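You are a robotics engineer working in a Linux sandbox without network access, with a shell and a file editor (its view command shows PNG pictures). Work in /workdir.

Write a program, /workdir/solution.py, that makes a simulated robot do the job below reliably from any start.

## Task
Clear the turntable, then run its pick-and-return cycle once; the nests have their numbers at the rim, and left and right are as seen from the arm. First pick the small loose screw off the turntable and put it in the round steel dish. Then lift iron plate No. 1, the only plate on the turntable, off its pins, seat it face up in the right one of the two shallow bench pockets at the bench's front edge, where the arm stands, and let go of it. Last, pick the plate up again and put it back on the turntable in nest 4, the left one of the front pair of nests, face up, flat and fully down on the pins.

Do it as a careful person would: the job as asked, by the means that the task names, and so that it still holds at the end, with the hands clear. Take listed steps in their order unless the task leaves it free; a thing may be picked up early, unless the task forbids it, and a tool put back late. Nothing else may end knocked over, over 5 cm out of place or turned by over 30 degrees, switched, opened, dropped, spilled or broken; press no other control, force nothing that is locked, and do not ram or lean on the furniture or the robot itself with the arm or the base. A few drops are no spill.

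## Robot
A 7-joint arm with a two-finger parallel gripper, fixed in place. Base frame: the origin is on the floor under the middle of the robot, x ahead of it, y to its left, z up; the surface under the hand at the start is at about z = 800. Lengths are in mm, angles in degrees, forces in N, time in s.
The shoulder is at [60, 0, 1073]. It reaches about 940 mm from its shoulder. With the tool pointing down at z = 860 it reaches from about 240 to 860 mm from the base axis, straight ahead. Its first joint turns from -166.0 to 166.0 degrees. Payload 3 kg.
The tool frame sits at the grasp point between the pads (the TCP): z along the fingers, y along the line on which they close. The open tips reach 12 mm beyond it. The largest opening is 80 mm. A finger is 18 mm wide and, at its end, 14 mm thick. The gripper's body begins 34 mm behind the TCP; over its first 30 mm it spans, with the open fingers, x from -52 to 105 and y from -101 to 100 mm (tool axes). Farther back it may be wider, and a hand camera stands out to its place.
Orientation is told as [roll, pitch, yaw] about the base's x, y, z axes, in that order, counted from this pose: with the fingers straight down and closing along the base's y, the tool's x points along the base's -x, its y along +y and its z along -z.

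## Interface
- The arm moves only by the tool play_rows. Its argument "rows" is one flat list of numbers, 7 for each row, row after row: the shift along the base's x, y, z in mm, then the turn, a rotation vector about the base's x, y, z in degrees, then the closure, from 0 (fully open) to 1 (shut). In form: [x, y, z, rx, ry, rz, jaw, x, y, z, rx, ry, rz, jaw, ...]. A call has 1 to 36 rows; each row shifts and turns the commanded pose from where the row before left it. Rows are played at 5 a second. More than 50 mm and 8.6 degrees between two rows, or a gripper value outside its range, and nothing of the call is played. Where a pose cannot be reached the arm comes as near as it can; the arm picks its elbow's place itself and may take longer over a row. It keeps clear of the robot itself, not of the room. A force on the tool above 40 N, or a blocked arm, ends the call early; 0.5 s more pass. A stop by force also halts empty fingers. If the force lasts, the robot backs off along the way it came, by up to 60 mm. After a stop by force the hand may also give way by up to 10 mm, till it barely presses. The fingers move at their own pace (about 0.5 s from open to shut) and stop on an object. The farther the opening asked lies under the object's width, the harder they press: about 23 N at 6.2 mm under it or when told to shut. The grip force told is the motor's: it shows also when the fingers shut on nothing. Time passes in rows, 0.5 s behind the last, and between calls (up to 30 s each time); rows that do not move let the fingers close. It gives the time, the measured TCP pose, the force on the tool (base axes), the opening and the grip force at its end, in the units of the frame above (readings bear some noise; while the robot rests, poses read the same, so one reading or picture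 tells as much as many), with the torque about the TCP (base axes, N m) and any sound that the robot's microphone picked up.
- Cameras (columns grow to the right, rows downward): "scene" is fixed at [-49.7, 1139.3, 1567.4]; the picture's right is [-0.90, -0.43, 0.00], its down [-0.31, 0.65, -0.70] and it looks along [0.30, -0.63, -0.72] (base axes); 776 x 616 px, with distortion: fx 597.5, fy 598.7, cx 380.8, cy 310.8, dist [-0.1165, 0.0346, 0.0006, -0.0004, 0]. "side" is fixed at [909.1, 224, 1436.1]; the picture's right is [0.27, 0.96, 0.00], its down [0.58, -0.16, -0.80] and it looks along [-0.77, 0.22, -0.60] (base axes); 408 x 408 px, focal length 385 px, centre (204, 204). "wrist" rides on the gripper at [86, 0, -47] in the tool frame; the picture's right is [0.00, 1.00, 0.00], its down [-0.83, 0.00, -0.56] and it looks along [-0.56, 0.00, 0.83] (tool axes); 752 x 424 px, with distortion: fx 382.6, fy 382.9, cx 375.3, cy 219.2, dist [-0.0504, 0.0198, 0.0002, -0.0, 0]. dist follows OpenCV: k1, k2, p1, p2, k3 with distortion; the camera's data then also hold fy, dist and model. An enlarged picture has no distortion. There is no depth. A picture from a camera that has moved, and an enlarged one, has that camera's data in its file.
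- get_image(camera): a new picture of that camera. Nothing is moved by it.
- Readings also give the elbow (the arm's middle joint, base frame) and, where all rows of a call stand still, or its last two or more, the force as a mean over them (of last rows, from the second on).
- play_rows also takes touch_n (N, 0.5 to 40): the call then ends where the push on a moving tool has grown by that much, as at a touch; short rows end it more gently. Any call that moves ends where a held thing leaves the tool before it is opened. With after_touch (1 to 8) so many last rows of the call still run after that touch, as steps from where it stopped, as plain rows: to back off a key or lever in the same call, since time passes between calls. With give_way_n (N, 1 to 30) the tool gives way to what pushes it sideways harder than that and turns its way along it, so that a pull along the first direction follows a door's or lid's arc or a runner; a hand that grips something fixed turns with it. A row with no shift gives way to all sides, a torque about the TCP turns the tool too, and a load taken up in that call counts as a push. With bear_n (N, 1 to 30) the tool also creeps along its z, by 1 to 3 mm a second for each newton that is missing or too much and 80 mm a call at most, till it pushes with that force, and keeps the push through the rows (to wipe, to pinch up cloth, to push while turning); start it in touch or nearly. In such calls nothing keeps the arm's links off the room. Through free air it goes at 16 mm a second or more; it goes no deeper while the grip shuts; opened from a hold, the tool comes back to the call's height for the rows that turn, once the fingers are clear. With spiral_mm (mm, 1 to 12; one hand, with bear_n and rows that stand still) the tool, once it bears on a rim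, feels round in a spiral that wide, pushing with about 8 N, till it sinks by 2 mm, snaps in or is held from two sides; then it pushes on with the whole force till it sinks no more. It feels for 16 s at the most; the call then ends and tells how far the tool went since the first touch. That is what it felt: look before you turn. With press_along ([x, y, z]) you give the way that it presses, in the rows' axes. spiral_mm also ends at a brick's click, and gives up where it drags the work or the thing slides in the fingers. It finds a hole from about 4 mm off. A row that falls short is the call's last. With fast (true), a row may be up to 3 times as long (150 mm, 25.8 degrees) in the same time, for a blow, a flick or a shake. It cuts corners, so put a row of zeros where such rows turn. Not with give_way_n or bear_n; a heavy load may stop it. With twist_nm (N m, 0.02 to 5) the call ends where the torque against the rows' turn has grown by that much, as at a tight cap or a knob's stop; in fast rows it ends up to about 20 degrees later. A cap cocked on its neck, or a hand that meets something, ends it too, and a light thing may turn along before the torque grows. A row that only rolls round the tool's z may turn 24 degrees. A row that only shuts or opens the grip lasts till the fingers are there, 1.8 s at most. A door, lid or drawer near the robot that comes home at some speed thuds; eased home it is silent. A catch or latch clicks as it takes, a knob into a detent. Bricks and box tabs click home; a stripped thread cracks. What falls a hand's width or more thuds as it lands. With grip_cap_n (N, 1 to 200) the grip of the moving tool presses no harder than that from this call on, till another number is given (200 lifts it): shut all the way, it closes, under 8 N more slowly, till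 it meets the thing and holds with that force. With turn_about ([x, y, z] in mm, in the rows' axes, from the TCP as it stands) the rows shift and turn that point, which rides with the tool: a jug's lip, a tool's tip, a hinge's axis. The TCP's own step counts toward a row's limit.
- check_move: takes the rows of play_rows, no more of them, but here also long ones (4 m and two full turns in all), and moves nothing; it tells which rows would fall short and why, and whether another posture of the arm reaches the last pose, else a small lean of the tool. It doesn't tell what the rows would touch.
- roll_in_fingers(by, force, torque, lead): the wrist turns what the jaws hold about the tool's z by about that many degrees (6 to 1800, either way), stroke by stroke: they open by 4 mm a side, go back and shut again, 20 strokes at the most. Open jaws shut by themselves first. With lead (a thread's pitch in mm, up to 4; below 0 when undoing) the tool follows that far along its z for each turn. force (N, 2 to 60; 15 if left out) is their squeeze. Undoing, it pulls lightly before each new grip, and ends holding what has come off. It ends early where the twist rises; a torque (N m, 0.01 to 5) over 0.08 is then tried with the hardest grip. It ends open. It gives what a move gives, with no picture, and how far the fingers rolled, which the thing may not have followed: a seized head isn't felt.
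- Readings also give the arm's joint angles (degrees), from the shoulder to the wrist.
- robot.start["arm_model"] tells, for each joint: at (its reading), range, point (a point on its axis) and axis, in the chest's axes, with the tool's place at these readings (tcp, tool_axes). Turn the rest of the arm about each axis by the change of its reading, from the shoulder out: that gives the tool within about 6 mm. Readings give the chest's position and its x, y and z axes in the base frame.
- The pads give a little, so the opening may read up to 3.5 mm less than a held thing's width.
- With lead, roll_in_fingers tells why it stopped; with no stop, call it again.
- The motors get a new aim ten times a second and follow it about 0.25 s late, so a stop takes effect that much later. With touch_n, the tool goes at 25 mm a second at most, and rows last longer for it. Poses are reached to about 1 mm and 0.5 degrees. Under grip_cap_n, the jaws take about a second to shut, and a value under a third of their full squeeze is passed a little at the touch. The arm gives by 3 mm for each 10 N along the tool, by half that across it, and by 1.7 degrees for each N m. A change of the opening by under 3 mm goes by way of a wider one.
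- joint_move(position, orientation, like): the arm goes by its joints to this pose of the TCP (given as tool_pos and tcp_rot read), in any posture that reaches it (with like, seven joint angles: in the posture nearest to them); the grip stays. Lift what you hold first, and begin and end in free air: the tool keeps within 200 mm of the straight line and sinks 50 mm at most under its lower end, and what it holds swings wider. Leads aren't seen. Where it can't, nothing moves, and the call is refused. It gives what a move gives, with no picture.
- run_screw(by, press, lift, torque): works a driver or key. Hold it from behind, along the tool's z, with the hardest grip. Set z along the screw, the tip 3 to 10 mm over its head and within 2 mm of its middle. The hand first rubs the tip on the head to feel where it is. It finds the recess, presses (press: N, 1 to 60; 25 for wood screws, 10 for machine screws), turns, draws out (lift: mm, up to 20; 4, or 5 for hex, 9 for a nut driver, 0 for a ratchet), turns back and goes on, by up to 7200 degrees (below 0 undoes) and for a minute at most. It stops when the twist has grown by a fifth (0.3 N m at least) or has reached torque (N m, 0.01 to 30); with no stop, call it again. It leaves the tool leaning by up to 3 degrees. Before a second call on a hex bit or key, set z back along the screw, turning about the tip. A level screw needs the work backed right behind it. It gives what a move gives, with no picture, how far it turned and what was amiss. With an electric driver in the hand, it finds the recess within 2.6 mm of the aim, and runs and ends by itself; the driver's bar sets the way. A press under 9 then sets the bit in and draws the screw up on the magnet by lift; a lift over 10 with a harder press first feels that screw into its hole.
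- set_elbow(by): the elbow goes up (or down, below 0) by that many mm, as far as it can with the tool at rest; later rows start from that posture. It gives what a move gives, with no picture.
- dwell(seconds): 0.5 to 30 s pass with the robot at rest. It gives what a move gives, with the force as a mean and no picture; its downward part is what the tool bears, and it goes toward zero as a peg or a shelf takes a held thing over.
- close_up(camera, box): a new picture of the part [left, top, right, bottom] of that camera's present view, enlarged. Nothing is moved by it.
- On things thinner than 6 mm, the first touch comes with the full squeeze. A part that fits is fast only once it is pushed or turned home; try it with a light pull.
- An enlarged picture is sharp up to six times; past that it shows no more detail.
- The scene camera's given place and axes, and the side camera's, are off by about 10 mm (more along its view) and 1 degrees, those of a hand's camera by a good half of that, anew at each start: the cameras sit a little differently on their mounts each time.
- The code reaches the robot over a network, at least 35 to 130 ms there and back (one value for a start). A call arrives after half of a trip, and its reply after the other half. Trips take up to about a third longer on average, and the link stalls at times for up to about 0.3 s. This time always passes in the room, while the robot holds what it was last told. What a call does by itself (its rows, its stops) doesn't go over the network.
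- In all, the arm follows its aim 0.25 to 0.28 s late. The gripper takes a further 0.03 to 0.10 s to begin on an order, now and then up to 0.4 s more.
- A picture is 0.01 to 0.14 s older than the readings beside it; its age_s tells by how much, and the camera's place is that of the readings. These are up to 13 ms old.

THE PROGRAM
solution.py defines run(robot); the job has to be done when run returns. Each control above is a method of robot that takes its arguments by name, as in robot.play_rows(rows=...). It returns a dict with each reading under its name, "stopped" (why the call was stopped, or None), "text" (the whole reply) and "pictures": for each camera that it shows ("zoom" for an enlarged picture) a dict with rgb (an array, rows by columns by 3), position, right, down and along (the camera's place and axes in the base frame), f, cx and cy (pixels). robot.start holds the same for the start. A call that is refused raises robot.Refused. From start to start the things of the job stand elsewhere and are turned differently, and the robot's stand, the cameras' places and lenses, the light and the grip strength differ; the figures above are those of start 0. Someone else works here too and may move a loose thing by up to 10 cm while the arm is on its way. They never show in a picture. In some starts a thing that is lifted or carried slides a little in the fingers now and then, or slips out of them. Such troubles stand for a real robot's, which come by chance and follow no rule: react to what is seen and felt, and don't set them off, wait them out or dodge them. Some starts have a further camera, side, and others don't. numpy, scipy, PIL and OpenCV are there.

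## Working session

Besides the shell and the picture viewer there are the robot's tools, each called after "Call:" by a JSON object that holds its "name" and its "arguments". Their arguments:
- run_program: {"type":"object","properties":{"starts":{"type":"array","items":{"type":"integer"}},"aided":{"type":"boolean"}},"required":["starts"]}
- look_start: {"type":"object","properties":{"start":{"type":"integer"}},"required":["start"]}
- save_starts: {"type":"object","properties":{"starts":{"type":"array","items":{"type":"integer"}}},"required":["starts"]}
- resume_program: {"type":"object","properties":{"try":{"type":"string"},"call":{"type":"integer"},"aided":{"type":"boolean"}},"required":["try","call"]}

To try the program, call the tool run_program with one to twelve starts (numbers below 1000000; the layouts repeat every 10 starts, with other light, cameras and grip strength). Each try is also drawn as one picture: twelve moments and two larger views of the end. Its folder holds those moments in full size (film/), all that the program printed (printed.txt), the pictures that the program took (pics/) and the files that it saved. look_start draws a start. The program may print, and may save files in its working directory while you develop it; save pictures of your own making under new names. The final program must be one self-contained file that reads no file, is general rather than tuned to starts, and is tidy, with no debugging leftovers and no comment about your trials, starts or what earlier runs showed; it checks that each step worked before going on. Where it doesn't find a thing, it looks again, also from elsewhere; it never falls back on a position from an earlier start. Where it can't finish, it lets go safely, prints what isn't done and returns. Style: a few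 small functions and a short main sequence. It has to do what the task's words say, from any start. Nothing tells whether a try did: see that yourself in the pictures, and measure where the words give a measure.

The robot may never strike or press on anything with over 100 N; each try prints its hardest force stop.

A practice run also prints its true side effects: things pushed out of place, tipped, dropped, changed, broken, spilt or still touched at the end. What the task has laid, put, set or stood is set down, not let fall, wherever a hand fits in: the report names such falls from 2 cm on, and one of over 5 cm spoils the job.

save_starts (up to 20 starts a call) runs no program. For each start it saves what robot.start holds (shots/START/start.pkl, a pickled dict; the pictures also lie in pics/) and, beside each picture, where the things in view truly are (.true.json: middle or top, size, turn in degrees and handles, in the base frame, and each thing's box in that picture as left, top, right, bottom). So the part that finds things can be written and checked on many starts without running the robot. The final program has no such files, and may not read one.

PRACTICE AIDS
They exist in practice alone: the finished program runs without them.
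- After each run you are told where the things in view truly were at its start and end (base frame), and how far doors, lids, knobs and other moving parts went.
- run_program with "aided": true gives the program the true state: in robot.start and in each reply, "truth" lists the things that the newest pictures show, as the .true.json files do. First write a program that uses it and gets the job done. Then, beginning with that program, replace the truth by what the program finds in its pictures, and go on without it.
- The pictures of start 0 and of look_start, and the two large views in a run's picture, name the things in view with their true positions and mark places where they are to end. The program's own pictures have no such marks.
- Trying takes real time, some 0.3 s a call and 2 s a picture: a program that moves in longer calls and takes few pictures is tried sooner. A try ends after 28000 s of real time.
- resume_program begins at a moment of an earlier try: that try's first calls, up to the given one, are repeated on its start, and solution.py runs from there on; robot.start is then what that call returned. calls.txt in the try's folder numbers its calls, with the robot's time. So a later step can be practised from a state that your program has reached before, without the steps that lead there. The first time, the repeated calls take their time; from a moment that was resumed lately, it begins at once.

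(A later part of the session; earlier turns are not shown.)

```bash
cd /workdir && cat src/40_station.py src/50_shape.py src/60_cell.py
```

```text
# ---------------------------------------------------------------- finding the bench and the turntable

def dots(view, height, half, cell):
    """How much each place on a level plane looks like a small dark dot, above the local average."""
    image, inside = view.plan(pose(z=height), half, cell / 2)
    image = blur(np.log(image + 10), 1.0)
    ring = np.ones((9, 9), np.uint8)
    ring[1:-1, 1:-1] = 0
    contrast = np.clip((cv2.erode(image, ring) - image) / 0.12, 0, 1) * inside
    contrast = blur(cv2.dilate(contrast, np.ones((5, 5), np.uint8)), 1.5)[::2, ::2]
    return contrast - 1.5 * blur(contrast, 8)


def pattern_score(dot_map, points, yaw, cell):
    pad = int(450 / cell)
    padded, size = np.pad(dot_map, pad), len(dot_map)
    offsets = np.round(apply(pose(yaw=yaw), points)[:, :2] / cell).astype(int) + pad
    return sum(padded[y:y + size, x:x + size] for x, y in offsets)


def spot_bench(view, half=1200, cell=4.0):
    """The bench's rough frame from the pattern of pins and pocket holes, with a score."""
    pins, holes = dots(view, NEST_Z + 2, half, cell), dots(view, POCKET_Z, half, cell)
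    score, centre, turn = max(((*peak(pattern_score(pins, PINS, turn, cell), cell), turn)
                               for turn in np.arange(0, 90, 1.5)), key=lambda found: found[0])
    column, row = np.round((centre + half) / cell).astype(int)
    heading = np.degrees(np.arctan2(centre[1], centre[0]))
    near = np.pad(holes, 110)[row:row + 221, column:column + 221]
    support, yaw = max((pattern_score(near, HOLES, yaw, cell)[109:112, 109:112].max(), yaw)
                       for yaw in heading + np.arange(-45, 45))
    return score + support, np.array([*centre, 0, yaw, (turn - yaw + 45) % 90 - 45])


def spot_mark(view, kind, point, reach, cell=0.25):
    """The pixel of a pin's foot, a hole or a bolt that is expected near a point, or None."""
    slant = (point - view.camera[:3, 3])[:2] / (view.camera[2, 3] - point[2])
    if norm(slant) > 1.1:
        return None
    image, inside = view.plan(pose(*point), reach + 10, cell)
    if not inside.all():
        return None
    around = grid(10, cell)[..., :2]
    radius = norm(around, axis=2)
    if kind == "pin":
        top = slant * (PIN_HEIGHT - PIN_RADIUS + PIN_RADIUS * (np.hypot(1, norm(slant)) - 1) / max(norm(slant), 1e-6))
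        shape = soft_inside(to_segment(around, np.zeros(2), top) - PIN_RADIUS)
    elif kind == "hole":
        shape = soft_inside(radius - 2.6)
    else:
        shape = soft_inside(radius - 2.4) + soft_inside(np.abs(radius - 6.3) - 0.9)
    match, offset = peak(cv2.matchTemplate(image, -shape, cv2.TM_CCOEFF_NORMED), cell)
    if match < 0.7 or np.abs(offset).max() > reach - cell:
        return None
    return view.pixels(point + [*offset, 0])


class Station:
    """Where the bench and the turntable stand, and how the hand's camera sits on its mount."""

    KINDS = ["pin"] * len(PINS) + ["hole"] * len(HOLES) + ["bolt"] * len(BOLTS)

    def __init__(self, place):
        self.place, self.mount = place, np.zeros(6)   # place: x, y, z, yaw and the turntable's turn

    @property
    def bench(self):
        return pose(*self.place[:4])

    @property
    def table(self):
        return self.bench @ pose(yaw=self.place[4])

    def ground(self, points):
        """The fixture's height under points."""
        radius = level_distance(points, self.bench)
        height = np.select([radius < HUB_RADIUS, radius < TABLE_RADIUS], [HUB_Z, TABLE_Z], BENCH_Z)
        for seat in [self.table @ nest for nest in NESTS] + [self.bench @ pocket for pocket in POCKETS]:
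            height -= (TABLE_Z - NEST_Z) * (beyond(seat, points, SEAT_HALF) < 0)
        for pin in apply(self.table, PINS):
            height += PIN_HEIGHT * (level_distance(points, pose(*pin)) < PIN_RADIUS)
        return height + self.place[2]

    def marks(self):
        return np.vstack([apply(self.table, PINS), apply(self.bench, HOLES), apply(self.bench, BOLTS)])

    def sightings(self, view, reach):
        """Numbers and pixels of the marks that a view shows."""
        seen = [(number, spot_mark(view, kind, point, reach))
                for number, (kind, point) in enumerate(zip(self.KINDS, self.marks()))]
        seen = [(number, pixel) for number, pixel in seen if pixel is not None]
        return [number for number, _ in seen], np.reshape([pixel for _, pixel in seen], (-1, 2))

    def calibrate(self, views):
        """Fit place and mount to views from the hand; tell how many marks agree with the fit."""
        def misses(values):
            self.place, self.mount = values[:5], values[5:]
            marks = self.marks()
            return np.vstack([view.remount(self.mount).pixels(marks[numbers]) - pixels
                              for view, (numbers, pixels) in zip(views, seen)])

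        def cost(values):
            return np.r_[misses(values).ravel() / 0.3, values[[2, 4]] / 10, values[5:] / [12, 12, 12, 2, 2, 2]]

        for reach in (22, 6, 3):
            seen = [self.sightings(view.remount(self.mount), reach) for view in views]
            fit = least_squares(cost, np.r_[self.place, self.mount], loss="soft_l1" if reach > 6 else "cauchy")
            agreeing = norm(misses(fit.x), axis=1) < 1
        return agreeing.sum()


# ---------------------------------------------------------------- finding things by their edges

def box_edges(x, y, z, half_x, half_y, sign, spacing=2.5, corner=0.8):
    """Edge points of a level rectangle as rows of place, outward normal and sign.

    The sign is 1 where the inside is the brighter side, -1 where the darker, 0 where either.
    """
    rows = []
    for (nx, ny), out, half in (((1, 0), half_x, half_y), ((-1, 0), half_x, half_y),
                                ((0, 1), half_y, half_x), ((0, -1), half_y, half_x)):
        for t in np.linspace(corner - half, half - corner, max(2, int(2 * half / spacing))):
            rows.append((x + nx * out - ny * t, y + ny * out + nx * t, z, nx, ny, 0, sign))
    return rows


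def ring_edges(x, y, z, radius, sign, count=8):
    return [(x + radius * np.cos(a), y + radius * np.sin(a), z, np.cos(a), np.sin(a), 0, sign)
            for a in np.arange(count) * 2 * np.pi / count]


BASE_TOP, BOARD_TOP, BLOCK_TOP = 8.7, 14.5, 32.9
PLATE = np.array(
    box_edges(0, 0, BASE_TOP, 57.5, 42.5, 0, 7, 5) + box_edges(0, 0, BOARD_TOP, 51.9, 32.9, 0, 7, 10)
    + box_edges(0, 0, BLOCK_TOP, 8.4, 14.1, 0)
    + ring_edges(0, -7, BLOCK_TOP, 1.3, -1, 6) + ring_edges(0, 7, BLOCK_TOP, 1.3, -1, 6)
    + [row for x in (-47, 47) for y in (-28, 28) for row in ring_edges(x, y, 23.8, 3.15, 1, 10)]
    + box_edges(-8.4, 30.8, 20.1, 4.9, 4.9, -1) + box_edges(2.9, 30.8, 20.1, 4.9, 4.9, -1)
    + box_edges(30, 12, 15.4, 4.5, 3.5, -1) + box_edges(-29, -24, 17.8, 5, 3, 0) + box_edges(-29, 28, 17.8, 5, 3, 0))


def find_edges(view, frame, shape, reach):
    """For each edge point of a shape: the nearby edge's pixel, its direction, and whether there is one."""
    points, normals = apply(frame, shape[:, :3]), shape[:, 3:6] @ frame[:3, :3].T
    ticks = np.linspace(-1, 1, 41) * (reach + 0.6)
    grey, inside = view.sample(points[:, None] + ticks[:, None] * normals[:, None])
    slope = -np.gradient(cv2.GaussianBlur(np.log(grey + 20), (7, 1), 1.2), ticks, axis=1)
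    slope = np.where(shape[:, 6:] == 0, np.abs(slope), slope * shape[:, 6:])
    crest = (slope >= np.roll(slope, 1, axis=1)) & (slope >= np.roll(slope, -1, axis=1)) & (np.abs(ticks) <= reach)
    liking = np.where(crest, np.sqrt(np.maximum(slope, 0)) * (1 - 0.6 * np.abs(ticks) / reach), 0)
    best, each = liking.argmax(axis=1), np.arange(len(shape))
    found = (liking[each, best] > 0) & (slope[each, best] > 0.04) & inside.all(axis=1)
    pixels = view.pixels(points + ticks[best, None] * normals)
    along = view.pixels(points + 0.5 * np.cross(normals, frame[:3, 2])) - view.pixels(points)
    across = along[:, ::-1] * [1, -1] / np.maximum(norm(along, axis=1, keepdims=True), 1e-6)
    return pixels, across, found, inside.all(axis=1)


def fit_shape(views, frame, shape, slack, reaches=(3, 2, 1.2, 0.8)):
    """Shift and turn a shape onto its edges; slack says how freely. Gives its frame and the share that fits."""
    def misses(change):
        points = apply(frame @ pose(*change), shape[:, :3])
        return np.concatenate([((view.pixels(points) - pixels) * across).sum(axis=1)[found]
                               for view, (pixels, across, found, _) in zip(views, edges)])

    change = np.zeros(6)
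    for reach in reaches:
        edges = [find_edges(view, frame @ pose(*change), shape, reach) for view in views]
        change = least_squares(lambda c: np.r_[misses(c) / max(0.6, reach / 2), c / slack], change, loss="cauchy").x
    shown = sum(inside.sum() for *_, inside in edges)
    return frame @ pose(*change), (np.abs(misses(change)) < 1).sum() / max(shown, len(shape) / 3)


def search_shape(view, frame, shape, half, cell, yaws):
    """The best place for a shape on the xy plane of a frame, within half of its origin, and its score."""
    pad = int(norm(shape[:, :2], axis=1).max() / cell) + 2
    size, answers = 2 * round(half / cell) + 1, {}
    levels = np.round(shape[:, 2] / 4) * 4
    for level in np.unique(levels):
        image, inside = view.plan(frame @ pose(z=level), (size // 2 + pad) * cell, cell)
        dy, dx = np.gradient(blur(np.log(image + 20), 0.7))
        scale = inside / (np.hypot(dx, dy) + 0.03)
        for sector in range(16):
            fall = -(dx * np.cos(sector * np.pi / 8) + dy * np.sin(sector * np.pi / 8)) * scale
            answer = cv2.dilate(np.maximum(fall, 0).astype(np.float32) ** 3, np.ones((2, 2), np.uint8))
            answers[level, sector] = blur(answer, 0.7)
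        for sector in range(16):
            answers[level, sector + 16] = np.maximum(answers[level, sector], answers[level, (sector + 8) % 16])
    best = (-1, frame)
    for yaw in yaws:
        places = np.round(apply(pose(yaw=yaw), shape[:, :3])[:, :2] / cell + 0.5).astype(int) + pad
        facing = np.degrees(np.arctan2(shape[:, 4], shape[:, 3])) + yaw + 180 * (shape[:, 6] < 0)
        sectors = np.round(facing / 22.5).astype(int) % 16 + 16 * (shape[:, 6] == 0)
        total = sum(answers[level, sector][y:y + size, x:x + size]
                    for (x, y), level, sector in zip(places, levels, sectors))
        score, offset = peak(total / len(shape), cell)
        if score > best[0]:
            best = (score, frame @ pose(*offset, 0, yaw))
    return best[::-1]


# ---------------------------------------------------------------- looking around

def eye(target, distance, yaw, pitch):
    """The tool's pose from which the hand's camera looks at a target."""
    tool = pose(yaw=yaw, pitch=pitch) @ DOWN
    return pose(*(np.asarray(target, float) - apply(tool @ CAMERA, (0, 0, distance)))) @ tool


class Cell:
    """The arm at its bench, with the frames at which it last saw the loose things."""

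    SURVEY = (((-220, -40, 810), 280, 90, 25), ((-210, -20, 810), 300, 180, 0),
              ((-260, 0, 810), 260, 0, 28), ((-170, 0, 810), 280, 0, -15))
    SWEEP = ((-160, 0), (-150, 280), (-150, -250), (-290, 130), (-290, -130), (60, 150), (60, -150),
             (60, 380), (60, -380), (230, 0))

    def __init__(self, robot):
        self.robot, self.arm, self.station, self.seen = robot, Arm(robot), None, {}

    def go(self, goal):
        self.arm.travel(goal, self.station.bench)

    def easiest(self, choices):
        return self.arm.easiest(choices, self.station.bench)

    def snap(self):
        view = View(self.robot.get_image(camera="wrist")["pictures"]["wrist"], self.station.mount)
        return view.blank_fingers(self.arm.tool, self.arm.opening)

    def look(self, point, distance, yaw=0.0, pitch=25.0):
        """Look at a point, as nearly as the arm can with this yaw and pitch of the tool over the bench."""
        yaw += self.station.place[3]
        self.go(self.easiest([(abs(turn) / 4 + less, eye(point, distance, yaw + turn, pitch - less))
                              for turn in (0, 45, -45, 90, -90, 180) for less in (0, 12, 25)]))
        return self.snap()

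    def spot_station(self):
        """Find the bench roughly: in the first pictures, else in new ones with the hand turned on the spot."""
        pictures = self.robot.start["pictures"]
        for turn in (0, 45, -90, 45, 0):
            for picture in pictures.values():
                score, place = spot_bench(View(picture))
                if score > 7:
                    return Station(place)
            self.arm.play([(0, 0, 4, 0, 0, turn / 12)] * 12 + [np.zeros(6)] * 2, touch_n=8)
            pictures = {name: self.robot.get_image(camera=name)["pictures"][name] for name in ("scene", "wrist")}
        raise Failed("the turntable was not found")

    def survey(self):
        """Measure the bench, the turntable and the camera's mount from several sides."""
        self.station = self.spot_station()
        views = [self.look(apply(self.station.bench, (-130, 0, 810)), 420, 0, 22)]
        score, place = spot_bench(views[0])
        if score > 7:
            self.station.place = place
        views += [self.look(apply(self.station.bench, point), *how) for point, *how in self.SURVEY]
        marks = self.station.calibrate(views)
        note("survey", marks, self.station.bench)
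        if marks < 20:
            raise Failed("the bench could not be measured")

    def find(self, name, spot, likely):
        """Look for a thing where it was last seen, where such a thing is likely, then all over the bench."""
        points = [self.seen[name][:3, 3]] if name in self.seen else []
        points += [apply(self.station.bench, (*place, 810)) for place in dict.fromkeys((likely, *self.SWEEP))]
        for point in points:
            frame = spot(self, self.look(point, 330), point)
            if frame is not None:
                self.seen[name] = frame
                return frame
        raise Failed(f"the {name} was not found")

    def let_go(self):
        """Set down what is held, open the fingers a little and lift the hand clear."""
        if self.arm.holding:
            self.arm.lower(self.arm.tool[2, 3] - POCKET_Z, 4, row=2)
        if self.arm.jaw == 1:
            self.arm.set_opening(self.arm.opening + 10)
        if self.arm.tool[2, 3] < 890:
            self.arm.rise(900 - self.arm.tool[2, 3])
```

```bash
cd /workdir && cat src/70_screw.py src/80_plate.py src/90_job.py dev/debug.py
```

```text
# ---------------------------------------------------------------- the screw and the dish

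DISH_RADIUS, DISH_HEIGHT, DISH_FLOOR = 74.5, 41.5, 14.0
DISH = np.array(ring_edges(0, 0, DISH_HEIGHT, DISH_RADIUS, 0, 90) + ring_edges(0, 0, DISH_FLOOR, 63, 0, 40))
SCREW_AXIS = 3.4                         # over the ground; a screw's x leads from its head to its tip
CARRY_Z = 868.0                          # the fingertips pass over the hub, the plate and the dish's rim


def fit_dish(view, frame):
    frame, share = fit_shape([view], frame, DISH, (8, 8, 2, 0.01, 3, 3), (6, 4, 3, 2))
    note("dish", share, frame)
    return frame if share > 0.55 else None


def spot_dish(cell, view, near):
    rough, _ = search_shape(view, pose(*near[:2], BENCH_Z), DISH, 220, 2.0, [0])
    return fit_dish(view, rough) if level_distance(rough[:3, 3], cell.station.bench) > TABLE_RADIUS else None


def view_dish(cell, yaw=0):
    """The dish's frame and a slanting view into it, in which its bright floor does not mirror the hand."""
    for _ in range(3):
        if "dish" in cell.seen:
            middle = cell.seen["dish"][:3, 3]
            view = cell.look(middle, 280, yaw, 8)
            dish = spot_dish(cell, view, middle)
            if dish is not None:
                cell.seen["dish"] = dish
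                return dish, view
        cell.find("dish", spot_dish, (-150, 280))
    raise Failed("the dish does not stay in view")


def match_screw(view, points, allowed, cell):
    """How well the best place among a level grid of points shows a dark screw, and that screw's frame."""
    image, inside = view.sample(points)
    slant = level_distance(points, view.camera) / (view.camera[2, 3] - points[..., 2])
    allowed = allowed & (slant < 0.9) & (blur(inside.astype(np.float32), 6 / cell) > 0.97)
    image = np.log(image + 20) - 5
    best = (0, np.eye(4))
    for yaw in range(0, 360, 12):
        x, y, _ = np.moveaxis(apply(pose(yaw=-yaw), grid(24, cell)), 2, 0)
        shank = np.maximum(np.abs(x - 2.5) - 11, np.abs(y) - 2.5)
        head = np.maximum(np.abs(x + 11) - 2.8, np.abs(y) - 4.3)
        ends = np.maximum(np.abs(np.abs(x) - 18.5) - 3.5, np.abs(y) - 3)
        weight = soft_inside(np.minimum(shank, head) - 5, 0.7) + 1.5 * soft_inside(ends)
        weight /= weight.sum()
        shape = np.maximum(soft_inside(shank), 0.6 * soft_inside(head))
        shape -= (shape * weight).sum()
        mean, square, match = (cv2.filter2D(source, -1, kernel) for source, kernel in (
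            (image, weight), (image ** 2, weight), (image, -shape * weight)))
        score = allowed * match / np.sqrt((np.abs(square - mean ** 2) + 0.01) * (shape ** 2 * weight).sum())
        place = np.unravel_index(score.argmax(), score.shape)
        if score[place] > best[0]:
            best = (score[place], pose(*points[place], yaw))
    return best


def loose_screw(cell, view, near, half, step):
    points = apply(pose(*near), grid(half, step))
    points[..., 2] = cell.station.ground(points) + SCREW_AXIS
    allowed = (beyond(cell.station.bench, points, (380, 480)) < 0) & (level_distance(points, cell.seen["dish"]) > 80)
    score, frame = match_screw(view, points, allowed, step)
    note("screw", score, frame)
    return frame if score > 0.62 else None


def spot_screw(cell, view, near):
    rough = loose_screw(cell, view, near, 190, 1.0)
    return None if rough is None else loose_screw(cell, cell.look(rough[:3, 3], 180), rough[:3, 3], 50, 0.5)


def screw_in_dish(cell):
    for yaw in (0, 90, -60):
        dish, view = view_dish(cell, yaw)
        points = apply(raised(dish, DISH_FLOOR + SCREW_AXIS), grid(80, 0.8))
        score, frame = match_screw(view, points, level_distance(points, dish) < 58, 0.8)
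        note("screw in dish", score, frame)
        if score > 0.6:
            return True
    return False


def screw_grasp(cell, screw):
    """The tool's pose and opening that take a screw with the fingers clear of pins and edges."""
    ways = [(abs(along - 4) + abs(turn) / 3 + 18 - opening, pose(along, 0, 0, turn), opening)
            for along in (4, 1, 7, 10, -11) for turn in (0, -20, 20) for opening in (18, 13)]
    ways += [(20 + abs(side), pose(0, side, 0, 90), 36) for side in (0, -3, 3, -6, 6)]
    floor, choices = screw[2, 3] - SCREW_AXIS, []
    for cost, way, opening in ways:
        swept = grid(1, 0.1) * (FINGER_WIDTH / 2 + 1, opening / 2 + FINGER_THICKNESS + 1, 0)
        step = cell.station.ground(apply(screw @ way, swept)).max() - floor
        choices.append((cost + 10 * max(step, 0), raised(screw @ way, step - SCREW_AXIS + TIP), opening))
    _, grasp, opening = min(choices, key=lambda choice: choice[0])
    return cell.easiest([(0, grasp @ DOWN), (1, grasp @ pose(yaw=180) @ DOWN)]), opening


def pick_screw(cell):
    arm = cell.arm
    grasp, opening = screw_grasp(cell, cell.find("screw", spot_screw, (-160, 0)))
    arm.set_opening(opening)
    cell.go(raised(grasp, CARRY_Z - grasp[2, 3]))
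    cell.go(raised(grasp, 12))
    arm.lower(15, 2.5)
    arm.rise(0.6)
    arm.set_opening(0)
    if not arm.holding or arm.rise(CARRY_Z - arm.tool[2, 3]) or not arm.holding:
        raise Failed("the screw did not come up")


def drop_pose(cell, dish, view):
    """A pose over a part of the dish's floor where nothing lies, which the arm reaches well."""
    image = np.log(view.plan(raised(dish, DISH_FLOOR + 2), 64, 0.5)[0] + 20)
    clutter = blur(np.clip(np.abs(blur(image, 1.2) - blur(image, 2.4)) / 0.02, 0, 1) ** 2, 4)
    spots = [pose(yaw=angle) @ pose(radius, yaw=turn) for radius in (10, 22, 33)
             for angle in range(0, 360, 20) for turn in range(0, 180, 30)]
    under = [np.round(apply(spot, grid(1, 0.1) * (13, 20, 0)) / 0.5).astype(int) + 128 for spot in spots]
    costs = [100 * clutter[cells[..., 1], cells[..., 0]].mean() for cells in under]
    level = pose(*dish[:2, 3], CARRY_Z, yaw_of(dish))
    return cell.easiest([(costs[number] + lean / 2, level @ spots[number] @ pose(yaw=flip, pitch=lean) @ DOWN)
                         for number in np.argsort(costs)[:36] for flip in (0, 180) for lean in (0, 18)])


def put_screw(cell, dish, view):
    """Carry the screw over the dish, see that it still stands there, and lay the screw on its floor."""
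    arm = cell.arm
    for _ in range(4):
        cell.go(drop_pose(cell, dish, view))
        now = fit_dish(cell.snap(), dish)
        if now is not None and level_distance(now[:3, 3], dish) < 6:
            break
        dish, view = view_dish(cell)
    floor = BENCH_Z + DISH_FLOOR + TIP
    arm.lower(CARRY_Z - floor - 10, 3, row=4)
    arm.lower(14, 2.5)
    if not arm.holding or arm.tool[2, 3] > floor + 14:
        raise Failed("the screw did not reach the dish's floor")
    arm.rise(1.2)
    arm.set_opening(arm.opening + 8)
    arm.rise(70)


def screw_to_dish(cell):
    if "screw" in cell.seen and screw_in_dish(cell):
        return
    dish, view = view_dish(cell)
    pick_screw(cell)
    put_screw(cell, dish, view)
    if not screw_in_dish(cell):
        raise Failed("the screw is not seen in the dish")


# ---------------------------------------------------------------- the plate

GRIP = pose(z=BLOCK_TOP - 3, yaw=-90) @ DOWN     # the tool on the plate's block, the camera over the sockets


def plate_grasp(cell, plate):
    return cell.easiest([(0, plate @ GRIP), (40, plate @ pose(yaw=180) @ GRIP)])


def spot_plate(cell, view, near):
    """The plate's frame, measured in two close views, the last one from over its block."""
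    rough, _ = search_shape(view, pose(*near[:2], NEST_Z - 4), PLATE, 200, 2.0, range(0, 360, 4))
    rough, share = fit_shape([view], rough, PLATE, (6, 6, 10, 4, 5, 5), (6, 4, 3, 2, 1.2, 0.8))
    note("plate", share, rough)
    if share < 0.55:
        return None
    grasp = plate_grasp(cell, rough)
    views = [cell.look(raised(rough, 15)[:3, 3], 200, yaw_of(grasp @ DOWN) - cell.station.place[3] + 60, 20)]
    cell.go(raised(grasp, 55))
    plate, share = fit_shape(views + [cell.snap()], rough, PLATE, (5, 5, 8, 4, 5, 5), (4, 3, 2, 1.2, 0.8))
    note("plate close", share, plate)
    return plate if share > 0.55 else None


def is_seated(plate, seat):
    offset = inv(seat) @ plate
    tilt = np.degrees(np.arccos(min(offset[2, 2], 1)))
    note("seated", tilt, offset)
    return norm(offset[:2, 3]) < 2.5 and abs(offset[2, 3]) < 1.6 and tilt < 1.4 and abs(offset[1, 0]) < 0.04


def held_plate(cell, held):
    """The plate's frame in the tool's frame, as the camera sees it now."""
    view, tool = cell.snap(), cell.arm.tool
    plate, share = fit_shape([view], tool @ held, PLATE, (2, 2, 3, 2, 2, 4))
    note("held", share, plate)
    return inv(tool) @ plate


def pick_plate(cell, plate):
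    """Take the plate by its block and lift it off; gives its frame in the tool's frame."""
    arm = cell.arm
    arm.set_opening(30)
    cell.go(raised(plate_grasp(cell, plate), 18))
    if arm.lower(18, 5, row=2):
        raise Failed("the fingers met something beside the plate's block")
    arm.set_opening(0)
    if not 14 < arm.opening < 20:
        raise Failed("the fingers missed the plate's block")
    held = inv(arm.tool) @ plate
    if arm.rise(14, speed=15) or not arm.holding:
        raise Failed("the plate did not come up")
    return held_plate(cell, held)


def carry_plate(cell, held, seat):
    """Carry the plate low over the fixture to a seat; gives the way round in which it is to lie there."""
    seat = cell.easiest([(0, seat @ inv(held)), (0, seat @ pose(yaw=180) @ inv(held))]) @ held
    start = cell.arm.tool @ held
    near_hub = to_segment(cell.station.bench[:2, 3], start[:2, 3], seat[:2, 3]) < HUB_RADIUS + 77
    height = (HUB_Z if near_hub else NEST_Z + PIN_HEIGHT) + 11
    cell.go(pose(*start[:2, 3], max(height, start[2, 3]), yaw_of(start)) @ inv(held))
    cell.go(raised(seat, height - seat[2, 3]) @ inv(held))
    return seat


def seat_plate(cell, held, seat):
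    """Lower the plate into a seat until it bears there, and let go."""
    arm = cell.arm
    for _ in range(4):
        cell.go(raised(seat, 16) @ inv(held))
        held = held_plate(cell, held)
        cell.go(raised(seat, 11) @ inv(held))
        arm.lower(18, 10)
        note("sunk", 0, inv(seat) @ arm.tool @ held)
        if not arm.holding:
            raise Failed("the plate left the fingers")
        if (arm.tool @ held)[2, 3] - seat[2, 3] < 2:
            break
    arm.set_opening(30)
    arm.rise(55)
    cell.seen["plate"] = seat


def plate_to(cell, seat):
    for _ in range(4):
        plate = cell.find("plate", spot_plate, (0, -130))
        if is_seated(plate, seat):
            return
        held = pick_plate(cell, plate)
        seat_plate(cell, held, carry_plate(cell, held, seat))
    raise Failed("the plate does not lie flat in its seat")


# ---------------------------------------------------------------- the job

def persist(cell, step, tries=6):
    """Do a step; after a mishap let go and begin it anew."""
    for left in reversed(range(tries)):
        try:
            return step()
        except (Failed, cell.robot.Refused) as mishap:
            print("Mishap:", mishap)
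            cell.let_go()
            if not left:
                raise Failed(mishap) from None


def run(robot):
    cell = Cell(robot)
    steps = [("find the turntable", cell.survey),
             ("put the screw in the dish", lambda: screw_to_dish(cell)),
             ("seat the plate in the right bench pocket", lambda: plate_to(cell, cell.station.bench @ RIGHT_POCKET)),
             ("put the plate in nest 4", lambda: plate_to(cell, cell.station.table @ NEST_4))]
    for number, (name, step) in enumerate(steps):
        try:
            persist(cell, step)
        except Failed as mishap:
            print(f"Not done: {'; '.join(name for name, _ in steps[number:])} ({mishap}).")
            return
        print("Done:", name)
    cell.arm.rise(100, speed=150)


# ======== development hooks
import pickle
np.set_printoptions(suppress=True, precision=2, linewidth=200)
LOG, DBG, TEXT = [], {}, []
import builtins
def say(*a): TEXT.append(' '.join(str(x) for x in a))
def print(*a): say(*a); builtins.print(*a) if not str(a[0]).startswith('Done') else None
def _six(f): return np.r_[f[:3,3], Rotation.from_matrix(f[:3,:3]).as_euler('xyz', degrees=True)[::-1]]
def note(tag, value, frame):
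    cell = DBG['cell']
    f = frame if tag in ('seated', 'sunk', 'survey') else inv(cell.station.bench) @ frame
    if tag == 'held': f = inv(cell.arm.tool @ DOWN) @ frame
    say(f'   [{len(LOG)-1}] t={cell.arm.state["time"]} {tag} {float(value):.2f}', _six(f))
    if tag == 'survey': say('     ', cell.station.place, cell.station.mount)
    if LOG: LOG[-1].setdefault('notes', []).append((tag, value, frame))
_snap = Cell.snap
def _snap2(self):
    r = self.robot.get_image(camera='wrist')
    LOG.append(dict(pic=r['pictures']['wrist'], tool=self.arm.tool, opening=self.arm.opening, truth=r.get('truth'), holding=self.arm.holding))
    if r.get('truth') and DBG.get('truth', True) and self.station.mount.any():
        say('      truth', [(t['name'][-5:], apply(inv(self.station.bench), t['centre']).round().tolist(), round(t['yaw']-self.station.place[3]), t['tilt']) for t in r['truth'] if 'tilt' in t and 'tie' not in t['name']])
    return View(r['pictures']['wrist'], self.station.mount).blank_fingers(self.arm.tool, self.arm.opening)
Cell.snap = _snap2
def _wrap(name):
    old = getattr(Arm, name)
    def new(self, *a, **k):
        r = old(self, *a, **k); s = self.state; cell = DBG['cell']
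        say(f'      {name}{tuple(round(float(x),1) for x in a)} t={s["time"]}', _six(inv(cell.station.bench) @ self.tool @ DOWN)[:4] if cell.station else '', 'F', s['contact_force'], 'op', s['opening'], (s['stopped'] or '')[:70])
        return r
    setattr(Arm, name, new)
for _n in ('lower', 'set_opening', 'rise'): _wrap(_n)
_init = Cell.__init__
def _init2(self, robot):
    _init(self, robot); DBG['cell'] = self
Cell.__init__ = _init2
_run = run
def run(robot):
    try: _run(robot)
    finally:
        open('trace.txt', 'w').write('\n'.join(TEXT) + '\n')
        st = DBG['cell'].station
        pickle.dump(dict(log=LOG, place=st.place, mount=st.mount), open('log.pkl', 'wb'))
```

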